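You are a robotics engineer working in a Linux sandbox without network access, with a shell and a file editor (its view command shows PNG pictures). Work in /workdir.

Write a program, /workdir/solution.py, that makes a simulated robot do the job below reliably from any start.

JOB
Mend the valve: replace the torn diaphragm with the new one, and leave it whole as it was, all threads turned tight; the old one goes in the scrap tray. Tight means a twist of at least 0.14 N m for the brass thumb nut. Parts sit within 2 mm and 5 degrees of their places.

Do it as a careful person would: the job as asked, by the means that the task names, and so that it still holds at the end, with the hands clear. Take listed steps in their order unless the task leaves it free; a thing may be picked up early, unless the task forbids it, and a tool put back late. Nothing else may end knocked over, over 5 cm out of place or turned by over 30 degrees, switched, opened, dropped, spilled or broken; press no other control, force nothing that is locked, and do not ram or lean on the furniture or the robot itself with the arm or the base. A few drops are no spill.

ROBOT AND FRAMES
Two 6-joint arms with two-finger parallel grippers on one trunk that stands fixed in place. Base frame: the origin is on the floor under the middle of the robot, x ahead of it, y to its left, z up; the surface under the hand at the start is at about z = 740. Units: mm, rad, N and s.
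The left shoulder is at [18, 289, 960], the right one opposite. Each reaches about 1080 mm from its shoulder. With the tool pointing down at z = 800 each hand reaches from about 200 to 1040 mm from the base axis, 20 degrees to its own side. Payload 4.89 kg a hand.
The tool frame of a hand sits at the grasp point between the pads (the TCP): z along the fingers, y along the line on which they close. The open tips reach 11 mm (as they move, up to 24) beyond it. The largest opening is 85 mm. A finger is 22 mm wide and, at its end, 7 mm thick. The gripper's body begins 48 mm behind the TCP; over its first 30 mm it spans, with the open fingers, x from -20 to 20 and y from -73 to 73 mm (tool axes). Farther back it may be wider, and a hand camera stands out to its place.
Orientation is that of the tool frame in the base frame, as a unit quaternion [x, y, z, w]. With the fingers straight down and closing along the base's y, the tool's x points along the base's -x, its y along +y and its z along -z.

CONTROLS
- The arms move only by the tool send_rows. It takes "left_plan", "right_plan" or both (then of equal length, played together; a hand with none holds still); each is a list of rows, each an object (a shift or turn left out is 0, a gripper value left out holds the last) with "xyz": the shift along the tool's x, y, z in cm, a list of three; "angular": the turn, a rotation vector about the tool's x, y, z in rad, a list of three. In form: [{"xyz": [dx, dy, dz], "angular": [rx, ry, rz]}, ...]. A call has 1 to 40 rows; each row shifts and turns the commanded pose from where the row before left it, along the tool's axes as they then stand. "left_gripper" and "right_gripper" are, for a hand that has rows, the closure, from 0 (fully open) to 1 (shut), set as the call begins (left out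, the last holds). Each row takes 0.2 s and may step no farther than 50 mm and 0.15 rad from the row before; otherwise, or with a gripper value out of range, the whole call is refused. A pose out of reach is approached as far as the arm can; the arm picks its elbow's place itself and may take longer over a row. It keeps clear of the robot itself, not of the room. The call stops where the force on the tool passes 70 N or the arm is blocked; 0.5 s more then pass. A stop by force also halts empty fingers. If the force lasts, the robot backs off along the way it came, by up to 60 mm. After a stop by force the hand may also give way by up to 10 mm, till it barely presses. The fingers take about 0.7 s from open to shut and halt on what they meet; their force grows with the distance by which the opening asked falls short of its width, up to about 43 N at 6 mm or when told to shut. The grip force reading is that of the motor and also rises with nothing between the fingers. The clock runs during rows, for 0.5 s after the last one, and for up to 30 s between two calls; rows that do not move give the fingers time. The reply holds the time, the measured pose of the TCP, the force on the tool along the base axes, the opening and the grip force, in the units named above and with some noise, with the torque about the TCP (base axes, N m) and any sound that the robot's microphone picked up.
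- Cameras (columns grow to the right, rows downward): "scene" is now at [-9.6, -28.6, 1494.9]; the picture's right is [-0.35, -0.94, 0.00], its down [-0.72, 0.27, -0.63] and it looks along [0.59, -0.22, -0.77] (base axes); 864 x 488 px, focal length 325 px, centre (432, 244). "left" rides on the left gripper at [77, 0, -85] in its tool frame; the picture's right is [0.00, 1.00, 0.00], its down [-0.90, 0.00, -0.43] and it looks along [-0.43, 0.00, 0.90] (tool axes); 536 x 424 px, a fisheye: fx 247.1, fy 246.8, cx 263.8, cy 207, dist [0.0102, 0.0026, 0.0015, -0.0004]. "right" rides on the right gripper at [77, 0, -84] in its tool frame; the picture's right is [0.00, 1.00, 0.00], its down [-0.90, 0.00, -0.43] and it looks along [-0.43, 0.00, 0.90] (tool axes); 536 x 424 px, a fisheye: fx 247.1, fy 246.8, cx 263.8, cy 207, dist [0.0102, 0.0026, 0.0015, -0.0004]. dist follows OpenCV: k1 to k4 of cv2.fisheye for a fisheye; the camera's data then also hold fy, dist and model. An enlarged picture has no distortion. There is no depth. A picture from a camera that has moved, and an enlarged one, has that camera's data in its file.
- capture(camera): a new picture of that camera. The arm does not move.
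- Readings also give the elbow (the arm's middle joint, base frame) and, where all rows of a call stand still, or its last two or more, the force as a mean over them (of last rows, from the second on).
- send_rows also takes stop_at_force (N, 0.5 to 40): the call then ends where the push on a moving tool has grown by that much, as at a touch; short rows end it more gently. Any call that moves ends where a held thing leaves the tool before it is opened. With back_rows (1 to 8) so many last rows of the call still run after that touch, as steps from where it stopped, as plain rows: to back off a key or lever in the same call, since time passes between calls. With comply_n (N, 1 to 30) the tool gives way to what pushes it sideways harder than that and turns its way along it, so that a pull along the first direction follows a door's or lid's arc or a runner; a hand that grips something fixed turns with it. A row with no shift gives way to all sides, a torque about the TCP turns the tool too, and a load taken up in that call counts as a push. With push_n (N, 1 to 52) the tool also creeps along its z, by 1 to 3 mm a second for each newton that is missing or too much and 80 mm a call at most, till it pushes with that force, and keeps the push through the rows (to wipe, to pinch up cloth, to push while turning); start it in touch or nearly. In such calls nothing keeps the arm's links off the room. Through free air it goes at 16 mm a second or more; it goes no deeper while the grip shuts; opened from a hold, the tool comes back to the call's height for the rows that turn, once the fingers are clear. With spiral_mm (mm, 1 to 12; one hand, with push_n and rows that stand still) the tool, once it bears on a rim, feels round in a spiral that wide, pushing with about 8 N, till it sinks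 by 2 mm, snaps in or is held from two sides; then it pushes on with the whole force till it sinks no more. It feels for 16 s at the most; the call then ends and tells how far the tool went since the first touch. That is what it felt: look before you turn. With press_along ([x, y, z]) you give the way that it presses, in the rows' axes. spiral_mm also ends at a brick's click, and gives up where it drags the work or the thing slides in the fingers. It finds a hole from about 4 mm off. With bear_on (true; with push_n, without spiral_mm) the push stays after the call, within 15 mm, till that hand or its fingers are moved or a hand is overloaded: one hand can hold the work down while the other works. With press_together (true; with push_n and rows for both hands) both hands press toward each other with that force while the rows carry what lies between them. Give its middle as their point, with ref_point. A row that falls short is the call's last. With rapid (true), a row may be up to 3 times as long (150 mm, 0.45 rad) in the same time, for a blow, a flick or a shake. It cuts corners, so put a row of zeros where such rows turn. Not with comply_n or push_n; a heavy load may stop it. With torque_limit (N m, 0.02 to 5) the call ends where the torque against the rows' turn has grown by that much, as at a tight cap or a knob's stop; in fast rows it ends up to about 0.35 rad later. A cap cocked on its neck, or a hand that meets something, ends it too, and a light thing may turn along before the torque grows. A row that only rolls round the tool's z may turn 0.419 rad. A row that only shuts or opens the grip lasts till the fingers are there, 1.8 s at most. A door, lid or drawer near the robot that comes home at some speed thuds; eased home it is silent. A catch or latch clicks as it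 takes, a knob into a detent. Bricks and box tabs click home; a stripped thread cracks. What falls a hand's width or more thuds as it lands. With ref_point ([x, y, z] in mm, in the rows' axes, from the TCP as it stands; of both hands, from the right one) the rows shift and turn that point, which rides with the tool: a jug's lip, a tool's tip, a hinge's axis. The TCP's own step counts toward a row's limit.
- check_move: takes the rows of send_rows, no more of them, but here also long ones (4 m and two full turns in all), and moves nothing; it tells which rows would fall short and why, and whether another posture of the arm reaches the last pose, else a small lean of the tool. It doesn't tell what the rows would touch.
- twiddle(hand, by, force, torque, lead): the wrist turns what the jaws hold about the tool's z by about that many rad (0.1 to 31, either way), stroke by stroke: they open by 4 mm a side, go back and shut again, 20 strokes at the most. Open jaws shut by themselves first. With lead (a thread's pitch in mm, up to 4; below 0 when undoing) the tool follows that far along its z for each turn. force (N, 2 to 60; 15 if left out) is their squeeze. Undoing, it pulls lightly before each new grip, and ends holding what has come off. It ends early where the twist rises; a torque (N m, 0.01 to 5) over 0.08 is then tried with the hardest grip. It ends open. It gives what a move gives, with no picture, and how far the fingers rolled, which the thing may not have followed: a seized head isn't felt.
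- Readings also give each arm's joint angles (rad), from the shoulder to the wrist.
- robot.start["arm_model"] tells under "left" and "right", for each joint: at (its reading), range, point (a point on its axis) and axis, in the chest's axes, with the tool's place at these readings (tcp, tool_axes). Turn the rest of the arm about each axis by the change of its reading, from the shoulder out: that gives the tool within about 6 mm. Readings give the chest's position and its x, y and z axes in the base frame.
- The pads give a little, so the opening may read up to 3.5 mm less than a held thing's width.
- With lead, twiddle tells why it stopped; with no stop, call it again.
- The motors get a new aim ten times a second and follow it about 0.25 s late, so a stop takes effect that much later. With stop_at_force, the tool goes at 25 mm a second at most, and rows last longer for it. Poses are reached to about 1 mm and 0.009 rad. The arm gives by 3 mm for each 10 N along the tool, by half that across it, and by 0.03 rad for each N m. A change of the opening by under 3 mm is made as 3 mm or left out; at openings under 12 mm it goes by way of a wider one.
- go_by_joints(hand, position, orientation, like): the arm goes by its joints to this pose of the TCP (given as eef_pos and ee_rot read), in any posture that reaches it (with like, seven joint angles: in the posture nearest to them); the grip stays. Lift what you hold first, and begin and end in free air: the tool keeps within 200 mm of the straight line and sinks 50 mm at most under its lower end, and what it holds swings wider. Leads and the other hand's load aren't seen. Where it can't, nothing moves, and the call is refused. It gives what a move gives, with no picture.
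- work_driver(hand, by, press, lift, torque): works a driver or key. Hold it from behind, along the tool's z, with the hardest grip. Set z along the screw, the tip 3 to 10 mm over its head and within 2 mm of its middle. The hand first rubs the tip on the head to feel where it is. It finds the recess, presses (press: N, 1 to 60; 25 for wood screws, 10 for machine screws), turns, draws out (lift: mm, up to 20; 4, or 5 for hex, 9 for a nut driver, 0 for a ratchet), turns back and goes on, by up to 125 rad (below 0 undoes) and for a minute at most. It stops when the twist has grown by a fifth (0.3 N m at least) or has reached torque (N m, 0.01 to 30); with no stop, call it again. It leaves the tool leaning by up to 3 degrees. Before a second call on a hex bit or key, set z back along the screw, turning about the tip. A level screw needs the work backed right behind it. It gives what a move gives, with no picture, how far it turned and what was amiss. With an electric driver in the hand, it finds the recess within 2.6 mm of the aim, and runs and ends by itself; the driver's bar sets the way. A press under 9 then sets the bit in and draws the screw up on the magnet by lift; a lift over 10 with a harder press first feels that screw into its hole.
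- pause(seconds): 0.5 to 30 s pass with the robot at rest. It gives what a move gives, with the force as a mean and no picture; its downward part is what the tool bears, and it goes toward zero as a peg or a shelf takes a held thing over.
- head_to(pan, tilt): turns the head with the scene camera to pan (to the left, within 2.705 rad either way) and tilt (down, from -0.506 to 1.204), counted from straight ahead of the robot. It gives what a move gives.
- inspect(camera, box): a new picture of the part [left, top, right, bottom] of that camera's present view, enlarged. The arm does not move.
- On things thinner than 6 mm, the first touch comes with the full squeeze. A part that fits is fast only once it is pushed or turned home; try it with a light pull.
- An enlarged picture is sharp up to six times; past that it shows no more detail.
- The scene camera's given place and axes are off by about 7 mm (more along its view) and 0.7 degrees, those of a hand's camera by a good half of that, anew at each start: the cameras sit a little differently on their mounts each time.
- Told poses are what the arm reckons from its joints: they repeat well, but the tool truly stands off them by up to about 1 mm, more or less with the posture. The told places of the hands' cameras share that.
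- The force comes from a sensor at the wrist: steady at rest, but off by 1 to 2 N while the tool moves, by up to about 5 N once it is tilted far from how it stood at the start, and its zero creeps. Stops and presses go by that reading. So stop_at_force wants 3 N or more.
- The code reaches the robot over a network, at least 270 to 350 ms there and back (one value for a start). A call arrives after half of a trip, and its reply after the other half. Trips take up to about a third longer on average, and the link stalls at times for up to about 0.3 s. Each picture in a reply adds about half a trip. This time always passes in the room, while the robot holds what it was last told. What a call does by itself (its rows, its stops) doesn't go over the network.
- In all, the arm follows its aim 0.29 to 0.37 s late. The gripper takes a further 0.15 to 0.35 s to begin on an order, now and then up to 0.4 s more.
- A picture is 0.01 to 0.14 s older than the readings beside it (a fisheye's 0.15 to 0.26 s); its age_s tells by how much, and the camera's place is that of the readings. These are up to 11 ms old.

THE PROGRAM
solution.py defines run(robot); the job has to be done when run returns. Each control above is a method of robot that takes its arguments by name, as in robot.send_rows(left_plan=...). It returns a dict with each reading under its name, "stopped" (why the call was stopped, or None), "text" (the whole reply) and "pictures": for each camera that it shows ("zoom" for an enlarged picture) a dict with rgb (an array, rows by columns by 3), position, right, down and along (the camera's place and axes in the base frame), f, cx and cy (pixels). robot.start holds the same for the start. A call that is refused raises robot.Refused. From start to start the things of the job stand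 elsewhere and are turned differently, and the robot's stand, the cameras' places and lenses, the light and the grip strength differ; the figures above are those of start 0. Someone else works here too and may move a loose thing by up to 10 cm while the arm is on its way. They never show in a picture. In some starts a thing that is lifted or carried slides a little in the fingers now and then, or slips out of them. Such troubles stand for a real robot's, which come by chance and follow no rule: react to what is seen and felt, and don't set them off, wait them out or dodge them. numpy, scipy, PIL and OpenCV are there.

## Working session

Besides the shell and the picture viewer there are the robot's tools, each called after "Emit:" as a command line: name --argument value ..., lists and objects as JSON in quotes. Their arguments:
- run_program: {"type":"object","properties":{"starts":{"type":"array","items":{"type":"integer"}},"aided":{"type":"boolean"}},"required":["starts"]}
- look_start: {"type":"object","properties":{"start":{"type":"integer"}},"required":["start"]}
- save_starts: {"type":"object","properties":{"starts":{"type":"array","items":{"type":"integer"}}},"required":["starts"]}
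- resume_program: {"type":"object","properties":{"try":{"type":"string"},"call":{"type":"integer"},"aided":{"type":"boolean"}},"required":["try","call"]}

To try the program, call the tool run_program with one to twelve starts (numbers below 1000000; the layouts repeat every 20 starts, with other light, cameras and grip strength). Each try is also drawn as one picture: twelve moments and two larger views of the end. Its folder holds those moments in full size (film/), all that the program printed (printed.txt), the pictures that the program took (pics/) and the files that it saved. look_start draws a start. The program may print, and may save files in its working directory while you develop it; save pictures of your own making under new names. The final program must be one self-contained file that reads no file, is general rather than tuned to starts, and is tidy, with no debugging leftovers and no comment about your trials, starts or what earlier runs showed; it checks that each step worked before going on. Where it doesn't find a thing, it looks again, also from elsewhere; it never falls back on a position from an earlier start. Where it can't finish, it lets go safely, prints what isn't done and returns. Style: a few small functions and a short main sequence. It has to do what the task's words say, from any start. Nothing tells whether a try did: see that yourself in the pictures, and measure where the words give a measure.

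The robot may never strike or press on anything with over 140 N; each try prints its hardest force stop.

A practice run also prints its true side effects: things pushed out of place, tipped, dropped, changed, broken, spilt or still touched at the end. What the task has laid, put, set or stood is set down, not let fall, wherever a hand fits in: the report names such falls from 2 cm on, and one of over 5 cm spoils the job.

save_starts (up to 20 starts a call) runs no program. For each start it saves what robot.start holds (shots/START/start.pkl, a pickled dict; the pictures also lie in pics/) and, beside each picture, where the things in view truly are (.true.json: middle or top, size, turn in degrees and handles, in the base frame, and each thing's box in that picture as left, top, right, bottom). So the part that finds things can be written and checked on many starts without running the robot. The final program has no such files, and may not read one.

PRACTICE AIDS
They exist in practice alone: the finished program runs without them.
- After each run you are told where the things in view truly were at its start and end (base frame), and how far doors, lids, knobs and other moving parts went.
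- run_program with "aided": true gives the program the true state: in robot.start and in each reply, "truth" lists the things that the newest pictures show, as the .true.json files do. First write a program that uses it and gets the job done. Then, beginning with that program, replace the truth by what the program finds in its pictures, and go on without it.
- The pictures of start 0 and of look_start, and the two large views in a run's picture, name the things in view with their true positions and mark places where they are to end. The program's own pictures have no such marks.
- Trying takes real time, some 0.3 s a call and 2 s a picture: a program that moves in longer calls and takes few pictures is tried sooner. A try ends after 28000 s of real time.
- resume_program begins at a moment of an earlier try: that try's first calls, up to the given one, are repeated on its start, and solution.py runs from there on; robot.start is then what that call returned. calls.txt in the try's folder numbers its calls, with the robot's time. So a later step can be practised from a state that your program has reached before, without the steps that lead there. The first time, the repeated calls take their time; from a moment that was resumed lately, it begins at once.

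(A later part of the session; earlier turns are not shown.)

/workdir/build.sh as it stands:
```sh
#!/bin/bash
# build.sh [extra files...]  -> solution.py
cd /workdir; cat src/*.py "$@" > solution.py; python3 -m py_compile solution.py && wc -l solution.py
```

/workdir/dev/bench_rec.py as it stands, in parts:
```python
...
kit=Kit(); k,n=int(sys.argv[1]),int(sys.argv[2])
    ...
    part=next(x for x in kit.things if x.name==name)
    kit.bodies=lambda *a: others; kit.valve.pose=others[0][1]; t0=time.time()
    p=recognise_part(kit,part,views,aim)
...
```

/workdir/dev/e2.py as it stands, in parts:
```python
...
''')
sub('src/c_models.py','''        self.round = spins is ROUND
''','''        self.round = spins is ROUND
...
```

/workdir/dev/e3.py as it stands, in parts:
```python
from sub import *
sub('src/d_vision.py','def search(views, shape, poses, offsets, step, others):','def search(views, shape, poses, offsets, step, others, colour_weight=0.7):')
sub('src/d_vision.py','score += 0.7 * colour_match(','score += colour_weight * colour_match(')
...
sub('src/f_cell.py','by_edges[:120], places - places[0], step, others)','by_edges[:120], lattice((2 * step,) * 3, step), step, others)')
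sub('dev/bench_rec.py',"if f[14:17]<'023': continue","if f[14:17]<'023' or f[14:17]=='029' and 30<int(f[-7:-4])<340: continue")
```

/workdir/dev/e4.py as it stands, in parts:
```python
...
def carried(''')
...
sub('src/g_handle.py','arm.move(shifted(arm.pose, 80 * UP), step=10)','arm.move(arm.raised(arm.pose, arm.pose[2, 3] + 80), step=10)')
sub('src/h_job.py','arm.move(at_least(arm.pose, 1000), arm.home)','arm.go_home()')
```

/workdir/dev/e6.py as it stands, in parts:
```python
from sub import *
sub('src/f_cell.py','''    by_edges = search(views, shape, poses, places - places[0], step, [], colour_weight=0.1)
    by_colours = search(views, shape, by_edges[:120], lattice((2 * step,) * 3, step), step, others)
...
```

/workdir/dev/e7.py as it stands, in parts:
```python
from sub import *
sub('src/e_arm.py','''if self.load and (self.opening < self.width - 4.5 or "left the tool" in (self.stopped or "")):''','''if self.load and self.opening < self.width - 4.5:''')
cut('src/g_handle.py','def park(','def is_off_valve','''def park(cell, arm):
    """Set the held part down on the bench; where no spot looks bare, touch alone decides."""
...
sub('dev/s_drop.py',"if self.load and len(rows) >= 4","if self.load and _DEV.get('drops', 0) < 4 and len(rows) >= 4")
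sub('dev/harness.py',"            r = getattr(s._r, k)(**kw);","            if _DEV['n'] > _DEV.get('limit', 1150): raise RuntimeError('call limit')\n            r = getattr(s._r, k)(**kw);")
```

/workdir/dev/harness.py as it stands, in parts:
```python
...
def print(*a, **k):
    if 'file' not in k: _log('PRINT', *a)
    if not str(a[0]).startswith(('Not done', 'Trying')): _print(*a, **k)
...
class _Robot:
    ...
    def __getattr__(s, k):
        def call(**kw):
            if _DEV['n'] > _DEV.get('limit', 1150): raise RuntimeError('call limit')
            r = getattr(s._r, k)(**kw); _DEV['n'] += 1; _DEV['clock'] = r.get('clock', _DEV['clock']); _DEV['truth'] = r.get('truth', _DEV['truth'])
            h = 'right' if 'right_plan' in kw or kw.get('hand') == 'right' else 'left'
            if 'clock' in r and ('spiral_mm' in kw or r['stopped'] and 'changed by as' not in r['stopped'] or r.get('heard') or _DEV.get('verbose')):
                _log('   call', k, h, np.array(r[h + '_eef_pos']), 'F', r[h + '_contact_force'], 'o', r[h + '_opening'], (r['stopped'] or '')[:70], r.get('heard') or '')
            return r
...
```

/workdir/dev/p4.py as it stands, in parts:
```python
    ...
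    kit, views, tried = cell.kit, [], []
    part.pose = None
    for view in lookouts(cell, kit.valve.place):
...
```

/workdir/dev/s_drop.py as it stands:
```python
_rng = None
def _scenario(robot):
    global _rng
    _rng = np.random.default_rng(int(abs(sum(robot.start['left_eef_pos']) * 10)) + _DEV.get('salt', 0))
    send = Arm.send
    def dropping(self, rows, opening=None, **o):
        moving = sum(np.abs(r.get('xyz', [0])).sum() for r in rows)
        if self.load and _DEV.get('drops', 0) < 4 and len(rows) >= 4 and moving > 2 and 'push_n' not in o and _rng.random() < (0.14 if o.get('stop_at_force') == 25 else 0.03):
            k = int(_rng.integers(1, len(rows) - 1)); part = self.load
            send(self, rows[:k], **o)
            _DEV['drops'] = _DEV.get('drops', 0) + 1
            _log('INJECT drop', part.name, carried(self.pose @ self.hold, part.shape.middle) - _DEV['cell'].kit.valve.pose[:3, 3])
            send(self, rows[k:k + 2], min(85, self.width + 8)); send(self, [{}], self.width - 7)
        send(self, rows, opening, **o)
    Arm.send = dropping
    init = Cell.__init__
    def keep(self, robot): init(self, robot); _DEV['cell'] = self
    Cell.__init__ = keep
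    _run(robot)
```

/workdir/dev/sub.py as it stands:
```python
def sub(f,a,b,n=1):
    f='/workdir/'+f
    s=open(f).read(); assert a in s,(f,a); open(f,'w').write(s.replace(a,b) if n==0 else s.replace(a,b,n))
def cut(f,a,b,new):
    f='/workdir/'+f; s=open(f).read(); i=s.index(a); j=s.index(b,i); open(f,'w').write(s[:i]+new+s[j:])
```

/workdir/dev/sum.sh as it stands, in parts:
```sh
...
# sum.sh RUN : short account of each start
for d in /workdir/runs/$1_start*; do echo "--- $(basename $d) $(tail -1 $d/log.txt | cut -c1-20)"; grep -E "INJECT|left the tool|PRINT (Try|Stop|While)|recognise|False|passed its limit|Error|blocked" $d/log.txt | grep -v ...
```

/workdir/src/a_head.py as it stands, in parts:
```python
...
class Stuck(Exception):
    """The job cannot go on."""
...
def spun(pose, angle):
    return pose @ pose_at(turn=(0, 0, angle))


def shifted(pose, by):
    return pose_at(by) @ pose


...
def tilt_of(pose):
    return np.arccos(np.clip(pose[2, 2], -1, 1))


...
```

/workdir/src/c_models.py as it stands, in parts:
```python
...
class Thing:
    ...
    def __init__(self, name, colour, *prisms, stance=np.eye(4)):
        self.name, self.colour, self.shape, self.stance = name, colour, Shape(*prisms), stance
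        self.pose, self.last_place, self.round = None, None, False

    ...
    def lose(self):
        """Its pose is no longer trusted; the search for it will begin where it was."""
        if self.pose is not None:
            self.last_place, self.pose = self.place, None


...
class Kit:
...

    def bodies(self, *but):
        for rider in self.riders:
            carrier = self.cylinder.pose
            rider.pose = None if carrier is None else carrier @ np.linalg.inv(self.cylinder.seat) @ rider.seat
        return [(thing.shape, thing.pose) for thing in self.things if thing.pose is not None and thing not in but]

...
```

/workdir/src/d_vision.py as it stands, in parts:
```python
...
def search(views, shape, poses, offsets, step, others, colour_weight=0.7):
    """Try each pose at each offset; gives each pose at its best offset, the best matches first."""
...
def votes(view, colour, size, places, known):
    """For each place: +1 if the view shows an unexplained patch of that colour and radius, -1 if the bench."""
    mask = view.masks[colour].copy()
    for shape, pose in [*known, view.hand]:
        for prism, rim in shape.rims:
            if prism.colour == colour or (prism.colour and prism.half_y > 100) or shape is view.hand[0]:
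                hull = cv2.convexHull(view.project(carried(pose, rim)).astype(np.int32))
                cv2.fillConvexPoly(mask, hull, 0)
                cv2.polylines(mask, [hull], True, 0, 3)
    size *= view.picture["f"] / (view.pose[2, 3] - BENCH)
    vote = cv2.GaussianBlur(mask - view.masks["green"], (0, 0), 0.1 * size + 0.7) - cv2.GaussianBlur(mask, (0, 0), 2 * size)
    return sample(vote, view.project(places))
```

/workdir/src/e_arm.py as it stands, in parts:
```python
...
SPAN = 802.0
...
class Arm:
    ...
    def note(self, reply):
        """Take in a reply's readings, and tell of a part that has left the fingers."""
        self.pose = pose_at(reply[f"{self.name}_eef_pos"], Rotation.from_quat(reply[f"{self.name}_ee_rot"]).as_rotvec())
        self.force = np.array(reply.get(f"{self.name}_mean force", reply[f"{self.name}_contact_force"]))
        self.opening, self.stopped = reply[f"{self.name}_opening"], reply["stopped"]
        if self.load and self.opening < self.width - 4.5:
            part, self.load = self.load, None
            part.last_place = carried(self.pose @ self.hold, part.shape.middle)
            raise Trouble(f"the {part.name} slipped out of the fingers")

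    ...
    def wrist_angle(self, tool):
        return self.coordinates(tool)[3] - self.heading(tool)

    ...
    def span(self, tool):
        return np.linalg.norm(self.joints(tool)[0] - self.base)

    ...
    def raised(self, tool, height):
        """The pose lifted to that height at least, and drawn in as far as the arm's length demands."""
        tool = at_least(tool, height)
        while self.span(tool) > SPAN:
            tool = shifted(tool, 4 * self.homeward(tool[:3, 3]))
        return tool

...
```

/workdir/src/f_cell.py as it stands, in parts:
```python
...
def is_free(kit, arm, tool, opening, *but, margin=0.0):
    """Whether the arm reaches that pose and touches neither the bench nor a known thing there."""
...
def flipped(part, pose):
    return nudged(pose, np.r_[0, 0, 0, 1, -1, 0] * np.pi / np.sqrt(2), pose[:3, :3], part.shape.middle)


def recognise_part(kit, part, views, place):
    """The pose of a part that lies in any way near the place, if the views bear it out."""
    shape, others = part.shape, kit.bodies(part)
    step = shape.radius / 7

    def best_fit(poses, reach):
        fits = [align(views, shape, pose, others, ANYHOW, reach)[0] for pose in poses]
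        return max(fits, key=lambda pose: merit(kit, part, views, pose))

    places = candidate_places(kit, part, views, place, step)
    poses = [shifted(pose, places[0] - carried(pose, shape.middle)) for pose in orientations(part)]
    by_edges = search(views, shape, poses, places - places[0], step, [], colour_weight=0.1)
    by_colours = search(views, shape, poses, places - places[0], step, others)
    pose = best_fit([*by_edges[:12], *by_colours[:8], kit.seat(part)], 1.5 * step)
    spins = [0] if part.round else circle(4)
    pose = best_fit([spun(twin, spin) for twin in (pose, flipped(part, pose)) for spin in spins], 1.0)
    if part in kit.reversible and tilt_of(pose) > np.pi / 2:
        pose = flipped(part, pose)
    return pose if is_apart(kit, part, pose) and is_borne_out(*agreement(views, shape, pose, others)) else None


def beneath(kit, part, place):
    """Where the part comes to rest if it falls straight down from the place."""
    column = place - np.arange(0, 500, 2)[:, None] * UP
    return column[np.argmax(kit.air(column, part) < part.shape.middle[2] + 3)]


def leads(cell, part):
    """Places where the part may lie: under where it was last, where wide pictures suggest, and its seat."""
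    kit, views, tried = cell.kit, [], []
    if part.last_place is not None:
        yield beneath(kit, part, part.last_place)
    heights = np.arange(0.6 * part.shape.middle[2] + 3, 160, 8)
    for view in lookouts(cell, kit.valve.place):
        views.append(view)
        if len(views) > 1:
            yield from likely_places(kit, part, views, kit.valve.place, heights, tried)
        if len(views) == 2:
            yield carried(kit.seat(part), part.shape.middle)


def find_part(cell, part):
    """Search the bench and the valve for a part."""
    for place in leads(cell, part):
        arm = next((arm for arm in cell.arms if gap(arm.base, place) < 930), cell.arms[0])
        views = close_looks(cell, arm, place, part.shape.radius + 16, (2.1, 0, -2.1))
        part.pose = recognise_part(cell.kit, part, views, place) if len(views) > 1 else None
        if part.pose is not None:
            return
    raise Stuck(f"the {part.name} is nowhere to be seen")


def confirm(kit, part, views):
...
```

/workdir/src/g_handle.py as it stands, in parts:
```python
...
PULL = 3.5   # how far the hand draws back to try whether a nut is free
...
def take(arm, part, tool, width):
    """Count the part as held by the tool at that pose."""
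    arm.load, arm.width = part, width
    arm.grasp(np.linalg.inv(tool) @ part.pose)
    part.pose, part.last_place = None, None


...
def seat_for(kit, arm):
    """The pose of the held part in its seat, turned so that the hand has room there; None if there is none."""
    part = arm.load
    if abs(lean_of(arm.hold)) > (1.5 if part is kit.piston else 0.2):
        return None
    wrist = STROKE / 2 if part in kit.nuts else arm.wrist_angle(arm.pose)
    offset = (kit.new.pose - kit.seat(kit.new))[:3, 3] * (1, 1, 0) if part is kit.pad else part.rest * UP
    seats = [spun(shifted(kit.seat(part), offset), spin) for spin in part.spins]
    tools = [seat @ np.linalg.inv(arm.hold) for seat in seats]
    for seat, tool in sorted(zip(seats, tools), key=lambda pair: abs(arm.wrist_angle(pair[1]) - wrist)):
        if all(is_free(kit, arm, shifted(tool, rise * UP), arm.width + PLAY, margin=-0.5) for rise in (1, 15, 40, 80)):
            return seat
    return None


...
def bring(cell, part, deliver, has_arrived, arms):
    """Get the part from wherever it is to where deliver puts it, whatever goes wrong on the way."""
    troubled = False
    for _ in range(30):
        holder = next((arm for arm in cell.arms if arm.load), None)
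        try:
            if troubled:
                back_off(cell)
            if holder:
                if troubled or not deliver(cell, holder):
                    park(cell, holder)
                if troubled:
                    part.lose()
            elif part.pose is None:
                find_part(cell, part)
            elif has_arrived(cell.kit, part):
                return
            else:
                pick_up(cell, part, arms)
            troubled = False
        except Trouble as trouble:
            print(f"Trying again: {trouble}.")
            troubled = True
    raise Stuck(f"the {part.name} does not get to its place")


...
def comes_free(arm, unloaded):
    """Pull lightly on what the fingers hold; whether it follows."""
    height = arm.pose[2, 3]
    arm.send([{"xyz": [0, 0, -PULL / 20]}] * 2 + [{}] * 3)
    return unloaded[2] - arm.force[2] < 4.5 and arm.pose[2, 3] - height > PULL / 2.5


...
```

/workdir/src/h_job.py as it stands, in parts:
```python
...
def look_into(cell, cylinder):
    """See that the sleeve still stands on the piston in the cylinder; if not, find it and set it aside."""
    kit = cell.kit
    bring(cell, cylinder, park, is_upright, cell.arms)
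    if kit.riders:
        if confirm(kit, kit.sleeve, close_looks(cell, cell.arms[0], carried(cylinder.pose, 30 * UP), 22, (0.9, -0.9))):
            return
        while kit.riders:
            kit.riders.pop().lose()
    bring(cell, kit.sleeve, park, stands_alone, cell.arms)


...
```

```bash
cd /workdir && F='s/ at \[[^]]*\]//; s/yaw [-0-9.]*//g; s/ +/ /g; s/ [0-9]+s [0-9]+r\]/]/'; P="INJECT|PRINT (Try|Stop|While)|recognise|False agree|=====|not bare"; grep -E "$P|lower|call" runs/033_start156/log.txt | sed -E "$F" | cut -c1-130 | sed -n '/take_off cover/,$p' | head -64; grep -h " pull " runs/033_*/log.txt | awk '{print $(NF-6), $(NF-4), $(NF-2)}' | python3 -c "
import sys,numpy as np
d={}
for l in sys.stdin:
    a=l.split()
    try: d.setdefault(a[0],[]).append((float(a[1]),float(a[2])))
    except: print(l)
for k,v in d.items(): print(k,len(v),np.percentile(v,[0,2,50,98,100],axis=0).T.round(1))"
```

```text
[ 230] ===== take_off cover tilt 0.0 | err [-0.09 0.37 -0. ] tilt 0 
[ 245] lower air cylinder 0.69 xy [ 0.67 -0.29] F [-0.3 -0.3 -1.8]
[ 250] ===== take_off air cylinder tilt 0.0 | err [-0.24 0.06 -0.25] tilt 0 
[ 258] ===== look_into air cylinder tilt 0.0 | err [-0.24 0.06 -0.25] tilt 0 
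[ 258] ===== take_off piston tilt 0.0 | err [-0.31 0.56 1.75] tilt 0 
[ 274] lower guide plate 0.38 xy [ 0.56 -0.24] F [-0.1 0. 0.1]
[ 279] ===== take_off guide plate tilt 0.0 | err [-0.2 0.64 -0.25] tilt 0 
[ 295] lower thrust pad -0.43 xy [ 0.26 -0.34] F [ 0.1 -0.6 0.5]
[ 300] ===== take_off thrust pad tilt 0.0 | err [-0.2 0.77 -0.25] tilt 0 
[ 316] lower torn diaphragm -0.93 xy [0.6 0.04] F [-0.5 0.1 0. ]
[ 321] ===== throw_away torn diaphragm tilt 0.0 | err [ 0.3 -0.3 -0.15] tilt 0 
[ 336] lower new diaphragm 2.37 xy [0.2 0.31] F [ 0.3 -0.2 0.3]
[ 337] call send_rows left [620.3 -0.8 836.1] F [0.0, -0.4, 0.9] o 11.8 stopped in row 2 (left hand): it sank and bears again, or 
[ 348] ===== put_in new diaphragm tilt 0.6 | err [-0.64 1.04 -0.41] tilt 0 
[ 365] lower thrust pad -0.68 xy [-0.39 0.71] F [ 0.7 -0.3 -0.1]
[ 376] ===== put_in thrust pad tilt 0.9 | err [-0.69 0.83 0.13] tilt 0 
[ 393] lower guide plate 1.07 xy [ 0.15 -1.31] F [-3.5 -1.6 10. ]
[ 394] call send_rows left [621.4 -0.9 833. ] F [-9.8, 7.5, 9.5] o 55.9 
[ 405] ===== put_in guide plate tilt 0.4 | err [ 0.19 0.24 -0.02] tilt 0 
[ 414] INJECT drop air cylinder [-159.21 -99.29 60.3 ]
[ 416] PRINT Trying again: the air cylinder slipped out of the fingers.
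[ 429] recognise air cylinder [460.61 -98.75 756.05] tilt 0.1 | err [0.52 0.41 0.01] tilt 0 agree [0.87 0.9 ] ov61
[ 438] INJECT drop air cylinder [-128.01 -79.64 160.68]
[ 439] call send_rows left [524.2 -60.3 909.9] F [-0.4, -0.8, 0.1] o 64.4 thud
[ 440] PRINT Trying again: the air cylinder slipped out of the fingers.
[ 453] recognise air cylinder [524.22 -59.7 756.82] tilt 0.2 | err [ 0.61 0.79 -0.31] tilt 0 agree [0.86 0.88] ov65
[ 469] lower air cylinder 0.31 xy [ 0.36 -0.64] F [-0.3 -0.6 -1.1]
[ 479] ===== put_in air cylinder tilt 0.1 | err [-0.31 0.13 0.12] tilt 0 
[ 487] ===== look_into air cylinder tilt 0.1 | err [-0.31 0.13 0.12] tilt 0 
[ 487] ===== put_in piston tilt 0.1 | err [-0.38 0.61 0.12] tilt 0 
[ 494] INJECT drop stroke sleeve [ 1.42 -0.75 126.88]
[ 496] PRINT Trying again: the stroke sleeve slipped out of the fingers.
[ 509] recognise stroke sleeve [621.74 -0.31 876.93] tilt 2.9 | err [-0.11 0.68 -0.7 ] tilt 3 agree [0.92 0.96] ov75
[ 516] INJECT drop stroke sleeve [ 0.64 -1.14 137.58]
[ 518] PRINT Trying again: the stroke sleeve slipped out of the fingers.
[ 531] recognise stroke sleeve [620.77 -0.8 876.92] tilt 35.5 | err [ 0.57 1.08 -0.3 ] tilt 35 agree [0.91 0.88] ov79
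[ 535] confirm stroke sleeve 1 tilt 0.1 | err [ 3.15 5.13 -5.38] tilt 35 False agree [0.51 0.64] ov80
[ 535] PRINT Trying again: the stroke sleeve is not where it was.
[ 548] recognise stroke sleeve [620.61 0.6 852.62] tilt 34.7 | err [ 0.46 0.94 -0.28] tilt 35 agree [0.89 0.91] ov83
[ 552] confirm stroke sleeve 1 tilt 0.1 | err [ 3.3 5.38 -5.38] tilt 35 False agree [0.53 0.72] ov84
[ 552] PRINT Trying again: the stroke sleeve is not where it was.
[ 565] recognise stroke sleeve [620.61 0.6 852.62] tilt 34.8 | err [ 0.52 1.11 -0.59] tilt 35 agree [0.89 0.92] ov87
[ 569] confirm stroke sleeve 1 tilt 0.1 | err [ 3.59 7.21 -5.38] tilt 35 False agree [0.51 0.66] ov88
[ 569] PRINT Trying again: the stroke sleeve is not where it was.
[ 582] recognise stroke sleeve [620.61 0.6 852.62] tilt 34.7 | err [ 0.38 0.94 -0.47] tilt 35 agree [0.9 0.89] ov91
[ 597] lower stroke sleeve -2.94 xy [0.51 0.51] F [-0.4 -0.2 0.1]
[ 602] confirm stroke sleeve 1 tilt 0.1 | err [ 75.61 -108.4 103.62] tilt 0 False agree [0. 0.] ov94
[ 614] recognise stroke sleeve [620.61 0.6 852.62] None agree [0.48 0.04] ov97
[ 632] recognise stroke sleeve [541.56 106.92 751.67] tilt 0.3 | err [ 0.32 0.21 -0.27] tilt 0 agree [0.93 0.9 ] ov100
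[ 636] confirm stroke sleeve 1 tilt 0.1 | err [ 75.61 -108.4 103.62] tilt 0 False agree [0. 0.] ov101
[ 636] PRINT Trying again: the stroke sleeve is not where it was.
[ 649] recognise stroke sleeve [620.61 0.6 852.62] None agree [0.42 0.02] ov104
[ 667] recognise stroke sleeve [540.3 106.27 751.78] tilt 0.7 | err [0.14 0.37 0.05] tilt 0 agree [0.93 0.93] ov107
[ 671] confirm stroke sleeve 1 tilt 0.1 | err [ 75.61 -108.4 103.62] tilt 0 False agree [0. 0.] ov108
[ 671] PRINT Trying again: the stroke sleeve is not where it was.
[ 684] recognise stroke sleeve [620.61 0.6 852.62] None agree [0.28 0.09] ov111
[ 702] recognise stroke sleeve [541.6 106.91 751.67] tilt 0.4 | err [ 0.28 0.34 -0.23] tilt 0 agree [0.93 0.94] ov114
[ 706] confirm stroke sleeve 1 tilt 0.1 | err [ 75.61 -108.4 103.62] tilt 0 False agree [0. 0.] ov115
[ 706] PRINT Trying again: the stroke sleeve is not where it was.
[ 719] recognise stroke sleeve [620.61 0.6 852.62] None agree [0.45 0. ] ov118
[ 737] recognise stroke sleeve [541.03 106.59 751.74] tilt 0.1 | err [ 0.05 0.19 -0.11] tilt 0 agree [0.94 0.96] ov121
[ 741] confirm stroke sleeve 1 tilt 0.1 | err [ 75.61 -108.4 103.62] tilt 0 False agree [0. 0.] ov122
[ 741] PRINT Trying again: the stroke sleeve is not where it was.
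[ 754] recognise stroke sleeve [620.61 0.6 852.62] None agree [0.41 0.03] ov125
False 145 [[-10.4  -9.   -6.8  -3.5  -2.6]
 [ -0.1   0.    0.    0.1   0.1]]
True 28 [[-1.9 -1.5 -0.6  0.1  0.3]
 [ 1.7  2.   3.   3.6  3.7]]
```

```bash
cd /workdir && grep -h "confirm stroke sleeve 2" runs/03[23]_*/log.txt | sed -E 's/.*sleeve 2 at //; s/yaw [-0-9.]*//g; s/ +/ /g' | awk '$3+0>840' | cut -c1-100; grep -h -E "^\[ 4(79|87) " runs/033_start156/log.txt | cut -c1-170; grep -h "calibrate left" runs/033_start156/log.txt;  grep -B3 -A2 "other arm" runs/033_start153/log.txt | cut -c1-170; grep -h -c "does not get through" runs/033_*/log.txt | tr '\n' ' '; grep -h -B3 "PRINT.*does not get through" runs/033_*/log.txt | cut -c1-150
```

```text
[570.31 -51.02 851.47] tilt 0.6 | err [ 0.31 -1.02 -0.53] tilt 0 True agree [0.95 0.9 ] ov63
[620.48 -49.12 853.07] tilt 1.1 | err [0.48 0.88 1.07] tilt 0 True agree [0.93 0.88] ov63
[670.83 -0.64 852.92] tilt 2.3 | err [-0.17 -0.64 0.92] tilt 0 True agree [0.93 0.93] ov63
[619.52 -50.84 852.92] tilt 2.3 | err [-0.48 0.16 0.92] tilt 0 True agree [0.91 0.86] ov70
[671.47 -1.6 851.29] tilt 1.3 | err [-0.53 -0.6 -0.71] tilt 0 True agree [0.91 0.8 ] ov70
[670.76 99.77 853.4 ] tilt 0.9 | err [ 0.76 -0.23 1.4 ] tilt 0 True agree [0.95 0.83] ov63
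[720.13 -49.82 852.28] tilt 1.2 | err [0.13 0.18 0.28] tilt 0 True agree [0.94 0.85] ov63
[770.42 151.33 852.76] tilt 1.0 | err [0.42 0.33 0.76] tilt 0 True agree [0.94 0.91] ov65
[719.83 49.45 852.82] tilt 1.9 | err [-0.17 -0.55 0.82] tilt 0 True agree [0.95 0.94] ov63
[671.06 50.27 853.77] tilt 1.2 | err [1.06 0.27 1.77] tilt 0 True agree [0.94 0.85] ov61
[670.79 149.48 852. ] tilt 0.3 | err [ 0.79 -0.52 -0. ] tilt 0 True agree [0.98 0.95] ov71
[670.54 149.37 852.25] tilt 1.2 | err [-0.46 -0.63 0.25] tilt 0 True agree [0.95 0.92] ov79
[720.14 49.06 851.38] tilt 2.0 | err [155.14 162.06 101.38] tilt 90 False agree [0.27 0. ] ov85
[718.06 50.09 852.87] tilt 1.0 | err [-0.94 0.09 0.87] tilt 0 True agree [0.93 0.8 ] ov171
[668.43 49.45 852.1 ] tilt 1.8 | err [-0.57 -0.55 0.1 ] tilt 0 True agree [0.96 0.85] ov75
[720.17 49.33 851.07] tilt 0.7 | err [-0.83 -0.67 -0.93] tilt 0 True agree [0.95 0.84] ov96
[620.77 0.31 854.21] tilt 2.5 | err [-0.23 0.31 -0.79] tilt 3 True agree [0.96 0.96] ov71
[622.31 -0.16 853.24] tilt 0.6 | err [ 0.31 -0.16 1.24] tilt 0 True agree [0.93 0.83] ov101
[720.46 100.54 852.48] tilt 1.3 | err [0.46 0.54 0.48] tilt 0 True agree [0.95 0.83] ov99
[620.56 -0.19 853.55] tilt 1.7 | err [ 0.56 -0.19 1.55] tilt 0 True agree [0.91 0.92] ov87
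[571.25 -49.97 852.4 ] tilt 0.7 | err [0.25 1.03 0.4 ] tilt 0 True agree [0.93 0.89] ov75
[770.23 48.9 851.84] tilt 1.1 | err [-0.77 -0.1 -0.16] tilt 0 True agree [0.92 0.9 ] ov89
[619.92 -50.1 851.32] tilt 1.9 | err [-0.08 -0.1 -1.68] tilt 1 True agree [0.93 0.92] ov80
[670.07 -0.91 853.04] tilt 2.4 | err [ 0.07 -0.91 1.04] tilt 0 True agree [0.92 0.87] ov86
[ 479  1036s  1270r] confirm air cylinder 2 at [620.69  -4.87 837.12] tilt 0.1 yaw 0.5 | err [-0.31  0.13  0.12] tilt 0 yaw -90.0 True agree [0.94 0.9 ] ov69
[ 479  1036s  1270r] ===== put_in air cylinder at [620.69  -4.87 837.12] tilt 0.1 yaw 0.5 | err [-0.31  0.13  0.12] tilt 0 yaw -90.0
[ 487  1049s  1282r] confirm stroke sleeve 2 at [620.77   0.31 854.21] tilt 2.5 yaw -2.7 | err [-0.23  0.31 -0.79] tilt 3 yaw -80.0 True agree [0.96 0.96] ov71
[ 487  1049s  1282r] ===== look_into air cylinder at [620.69  -4.87 837.12] tilt 0.1 yaw 0.5 | err [-0.31  0.13  0.12] tilt 0 yaw -90.0
[ 487  1049s  1282r] ===== put_in piston at [620.62   0.61 845.12] tilt 0.1 yaw 0.5 | err [-0.38  0.61  0.12] tilt 0 yaw -89.0
[ 487  1049s  1282r] grasp stroke sleeve left [620.77   0.31 879.56] [-30.   0.   0.] 22
[  49   110s   189r] calibrate left [620.02   0.44 739.75] 0.36 [ 2.71 -2.44 -3.99] agree [0.87 0.78] ov12
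[ 680  1467s  1882r] recognise piston [719.29  50.01 845.47] None agree [0.49 0.  ] ov109
[ 696  1504s  1913r] recognise piston [932.05  76.68 760.67] None agree [0.38 0.1 ] ov112
[ 710  1541s  1945r] recognise piston [ 930.31 -117.62  756.23] None agree [0. 0.] ov115
[ 711  1554s  1951r] PRINT Trying again: the other arm does not get out of the way.
[ 723  1573s  1975r] recognise piston [719.14  49.64 845.07] None agree [0.47 0.  ] ov118
[ 742  1616s  2013r] recognise piston [ 932.25 -104.7   757.72] None agree [0. 0.] ov121
0 1 0 1 0 0 0 0 0 0 0 0 [ 452   928s  1182r] confirm air cylinder 1 at [619.35 -76.19 755.47] tilt 0.0 yaw 0.7 | err [-0.65 -0.19  0.47] tilt 0 yaw -89.0 True agree [1.   0.7
[ 454   934s  1186r] take air cylinder [-0.71  0.    8.33] lean 0.2 o 56.0
[ 455   935s  1187r] INJECT drop air cylinder [ -99.79 -120.69   19.3 ]
[ 460   946s  1201r] PRINT Trying again: the left arm does not get through.
--
[ 426   896s  1046r] confirm air cylinder 1 at [539.6  -36.91 754.45] tilt 0.0 yaw 0.9 | err [-0.4  -0.91 -0.55] tilt 0 yaw -89.0 True agree [1.   0.9
[ 428   903s  1050r] take air cylinder [-0.24 -0.    8.05] lean 0.2 o 56.2
[ 429   904s  1052r] INJECT drop air cylinder [-180.48  -80.81   25.8 ]
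[ 434   916s  1068r] PRINT Trying again: the left arm does not get through.
```

```bash
cd /workdir/dev && cat > e8.py <<'EOF'
from sub import *
sub('src/c_models.py','self.pose, self.last_place, self.round = None, None, False','self.pose, self.last_pose, self.round = None, None, False')
sub('src/c_models.py','self.last_place, self.pose = self.place, None','self.last_pose, self.pose = self.pose, None')
sub('src/e_arm.py','part.last_place = carried(self.pose @ self.hold, part.shape.middle)','part.last_pose = self.pose @ self.hold')
sub('src/g_handle.py','part.pose, part.last_place = None, None','part.pose = None')
sub('src/f_cell.py','''    if part.last_place is not None:
        yield beneath(kit, part, part.last_place)''','''    if part.last_pose is not None:
        yield beneath(kit, part, carried(part.last_pose, part.shape.middle))''')
sub('src/f_cell.py','''        pose = flipped(part, pose)
    return pose if''','''        pose = flipped(part, pose)
    if not part.round:
        pose = max((spun(pose, spin) for spin in part.spins), key=lambda twin: twin[:3, 0] @ part.last_pose[:3, 0])
    return pose if''')
sub('src/f_cell.py','''        if part.pose is not None:
            return
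    raise Stuck(f"the {part.name} is nowhere''','''        if part.pose is not None:
            if part is cell.kit.cylinder and tilt_of(part.pose) > 1.9:
                cell.kit.spill()
            return
    raise Stuck(f"the {part.name} is nowhere''')
cut('src/c_models.py','    def bodies(self, *but):','        return [(thing.shape','''    def place_riders(self):
        carrier = self.cylinder
        for rider in self.riders:
            rider.pose = None if carrier.pose is None else carrier.pose @ np.linalg.inv(carrier.seat) @ rider.seat

    def spill(self):
        """From now on the riders count as parts by themselves, to be looked for near the cylinder."""
        self.place_riders()
        while self.riders:
            self.riders.pop().lose()

    def bodies(self, *but):
        self.place_riders()
''')
sub('src/h_job.py','''        while kit.riders:
            kit.riders.pop().lose()
''','''        kit.spill()
''')
sub('src/g_handle.py','''    troubled = False
    for _ in range(30):''','''    if part in cell.kit.riders:
        return
    troubled = False
    for _ in range(30):''')
cut('src/g_handle.py','    seats = [spun(shifted(kit.seat(part), offset), spin)','        if all(is_free(kit, arm, shifted(tool, rise','''    seats = [spun(shifted(kit.seat(part), offset), spin) for spin in part.spins]
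    if part.round:
        seats.sort(key=lambda seat: abs(arm.wrist_angle(seat @ np.linalg.inv(arm.hold)) - wrist))
    for seat in seats:
        tool = seat @ np.linalg.inv(arm.hold)
''')
sub('src/g_handle.py','> PULL / 2.5','> PULL / 4')
sub('src/e_arm.py','while self.span(tool) > SPAN:','while self.span(tool) > SPAN - 12:')
sub('src/d_vision.py','''                cv2.polylines(mask, [hull], True, 0, 3)''','''                cv2.polylines(mask, [hull], True, 0, 11 if prism.half_y > 100 else 3)''')
sub('dev/bench_rec.py',"kit.valve.pose=others[0][1];","kit.valve.pose=others[0][1]; part.last_pose=pose;")
sub('dev/harness.py',"_DEV.get('limit', 1150)","_DEV.get('limit', 1400)")
EOF
python3 e8.py; cd ..; grep -n "last_place" src/*.py; sed -n '/^def seat_for/,/^def insert/p' src/g_handle.py; sed -n '/^def votes/,$p' src/d_vision.py
```

```text
def seat_for(kit, arm):
    """The pose of the held part in its seat, turned so that the hand has room there; None if there is none."""
    part = arm.load
    if abs(lean_of(arm.hold)) > (1.5 if part is kit.piston else 0.2):
        return None
    wrist = STROKE / 2 if part in kit.nuts else arm.wrist_angle(arm.pose)
    offset = (kit.new.pose - kit.seat(kit.new))[:3, 3] * (1, 1, 0) if part is kit.pad else part.rest * UP
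    seats = [spun(shifted(kit.seat(part), offset), spin) for spin in part.spins]
    if part.round:
        seats.sort(key=lambda seat: abs(arm.wrist_angle(seat @ np.linalg.inv(arm.hold)) - wrist))
    for seat in seats:
        tool = seat @ np.linalg.inv(arm.hold)
        if all(is_free(kit, arm, shifted(tool, rise * UP), arm.width + PLAY, margin=-0.5) for rise in (1, 15, 40, 80)):
            return seat
    return None


def insert(arm, seat):
def votes(view, colour, size, places, known):
    """For each place: +1 if the view shows an unexplained patch of that colour and radius, -1 if the bench."""
    mask = view.masks[colour].copy()
    for shape, pose in [*known, view.hand]:
        for prism, rim in shape.rims:
            if prism.colour == colour or (prism.colour and prism.half_y > 100) or shape is view.hand[0]:
                hull = cv2.convexHull(view.project(carried(pose, rim)).astype(np.int32))
                cv2.fillConvexPoly(mask, hull, 0)
                cv2.polylines(mask, [hull], True, 0, 11 if prism.half_y > 100 else 3)
    size *= view.picture["f"] / (view.pose[2, 3] - BENCH)
    vote = cv2.GaussianBlur(mask - view.masks["green"], (0, 0), 0.1 * size + 0.7) - cv2.GaussianBlur(mask, (0, 0), 2 * size)
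    return sample(vote, view.project(places))
```

```bash
cd /workdir && grep -h " hold " runs/03[23]_*/log.txt | python3 -c "
import sys,re,numpy as np
E=[]
for l in sys.stdin:
    m=re.search(r'hold ([a-z ]+)\[(.*?)\] lean (\S+) +(?:err \[(.*?)\])?.*(True|False) agree \[(.*?)\]',l)
    n,h,lean,e,ok,ag=m.groups(); h=np.array(h.split(),float); e=np.array(e.split(),float) if e else np.zeros(3)
    if ok=='False' or abs(float(lean))>4 or abs(h[0])>2.5 or np.abs(e).max()>2.2: print(n,h,lean,e,ok,ag)
"; ./build.sh dev/harness.py dev/s_drop.py
```

```text
torn diaphragm  [ 5.69 -0.   24.41] -9.7 [ 0.18  0.23 -1.03] True 0.87 0.74
back thumb nut  [-2.8   0.   19.76] 65.9 [ 1.   -0.57 -0.23] True 0.99 0.96
air cylinder  [-4.55  0.   13.62] -107.7 [-0.63  0.32 -0.26] True 0.91 0.96
stroke sleeve  [-4.48  0.   23.64] -29.4 [ 0.54 -2.9  -0.98] True 0.73 0.9 
piston  [-12.55   0.    28.08] 71.5 [-1.35  2.59  0.42] True 0.75 0.58
back thumb nut  [ 4.2   0.   18.98] 175.6 [ 0.02 -0.14 -1.19] True 0.97 1.  
back thumb nut  [-4.67 -0.   20.3 ] -29.6 [-0.15  1.32 -0.95] True 0.98 0.97
back thumb nut  [-4.5  -0.   19.89] -29.9 [-0.63  1.12 -0.36] True 0.98 0.97
air cylinder  [-0.24 -0.    8.05] 0.2 [-0.41  2.59 20.52] False 0.4  0.49
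air cylinder  [-0.24 -0.    8.05] 0.2 [ 0.17  3.15 20.46] False 0.36 0.55
air cylinder  [-0.24 -0.    8.05] 0.2 [ 0.61  2.27 20.76] False 0.32 0.8 
air cylinder  [-0.24 -0.    8.05] 0.2 [-0.26  2.74 20.63] False 0.32 0.8 
air cylinder  [-0.24 -0.    8.05] 0.2 [ 0.33  2.3  19.85] False 0.34 0.69
air cylinder  [-0.24 -0.    8.05] 0.2 [ 0.03  3.17 20.84] False 0.38 0.53
air cylinder  [-0.24 -0.    8.05] 0.2 [ 0.49  3.19 20.97] False 0.33 0.66
air cylinder  [-0.24 -0.    8.05] 0.2 [ 0.25  3.29 20.26] False 0.32 0.84
air cylinder  [-0.24 -0.    8.05] 0.2 [ 0.33  2.79 20.54] False 0.28 0.8 
air cylinder  [-0.24 -0.    8.05] 0.2 [ 0.32  2.2  20.4 ] False 0.34 0.48
air cylinder  [-0.24 -0.    8.05] 0.2 [-0.2   2.5  20.89] False 0.33 0.84
air cylinder  [-0.24 -0.    8.05] 0.2 [ 0.21  3.02 20.79] False 0.31 0.87
air cylinder  [-0.24 -0.    8.05] 0.2 [-0.47  2.31 20.27] False 0.28 0.86
air cylinder  [-0.24 -0.    8.05] 0.2 [ 0.04  1.86 20.46] False 0.29 0.8 
air cylinder  [-0.24 -0.    8.05] 0.2 [-0.79  2.27 20.57] False 0.27 0.8 
air cylinder  [-0.24 -0.    8.05] 0.2 [ 0.42  2.37 21.04] False 0.27 0.78
air cylinder  [-0.24 -0.    8.05] 0.2 [-0.34  2.04 20.73] False 0.3  0.82
air cylinder  [-0.24 -0.    8.05] 0.2 [ 0.14  1.96 20.4 ] False 0.29 0.72
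stroke sleeve  [-6.48  0.   30.45] 25.5 [-0.73  0.6  -4.91] True 0.74 0.71
thrust pad  [ 4.06  0.   21.53] 135.2 [ 0.66 -0.31  0.13] True 0.97 0.33
thrust pad  [ 2.3   0.   21.71] 135.2 [ 0.7  -0.31  0.3 ] True 0.97 0.3 
thrust pad  [-1.17  0.   19.54] 61.5 [ 1.33 -0.22  0.58] True 0.95 0.91
thrust pad  [ 4.41 -0.   20.83] 145.2 [ 0.75 -0.55  0.31] True 0.94 0.5 
thrust pad  [-0.27  0.   19.06] -30.7 [-0.66  0.67 -0.13] True 0.94 0.94
thrust pad  [ 4.56  0.   20.39] 150.1 [ 0.52 -0.12 -0.14] True 0.94 0.53
thrust pad  [-1.000e-02 -0.000e+00  2.032e+01] -39.1 [-0.43  0.35 -0.02] True 1.   0.94
guide plate  [ 4.82  0.   15.54] 55.2 [-0.15 -0.86  0.39] True 0.86 0.93
torn diaphragm  [ 1.24  0.   24.27] 4.0 [-2.15  0.27  3.67] True 0.79 0.82
front thumb nut  [ 3.55 -0.   19.74] 170.8 [-0.16 -1.03 -0.56] True 0.93 1.  
front thumb nut  [-4.42  0.   20.31] -29.1 [-0.48 -1.49 -0.57] True 1.   0.96
front thumb nut  [-4.91  0.   20.81] -34.8 [-0.14 -1.07  0.44] True 0.98 0.97
1653 solution.py
```

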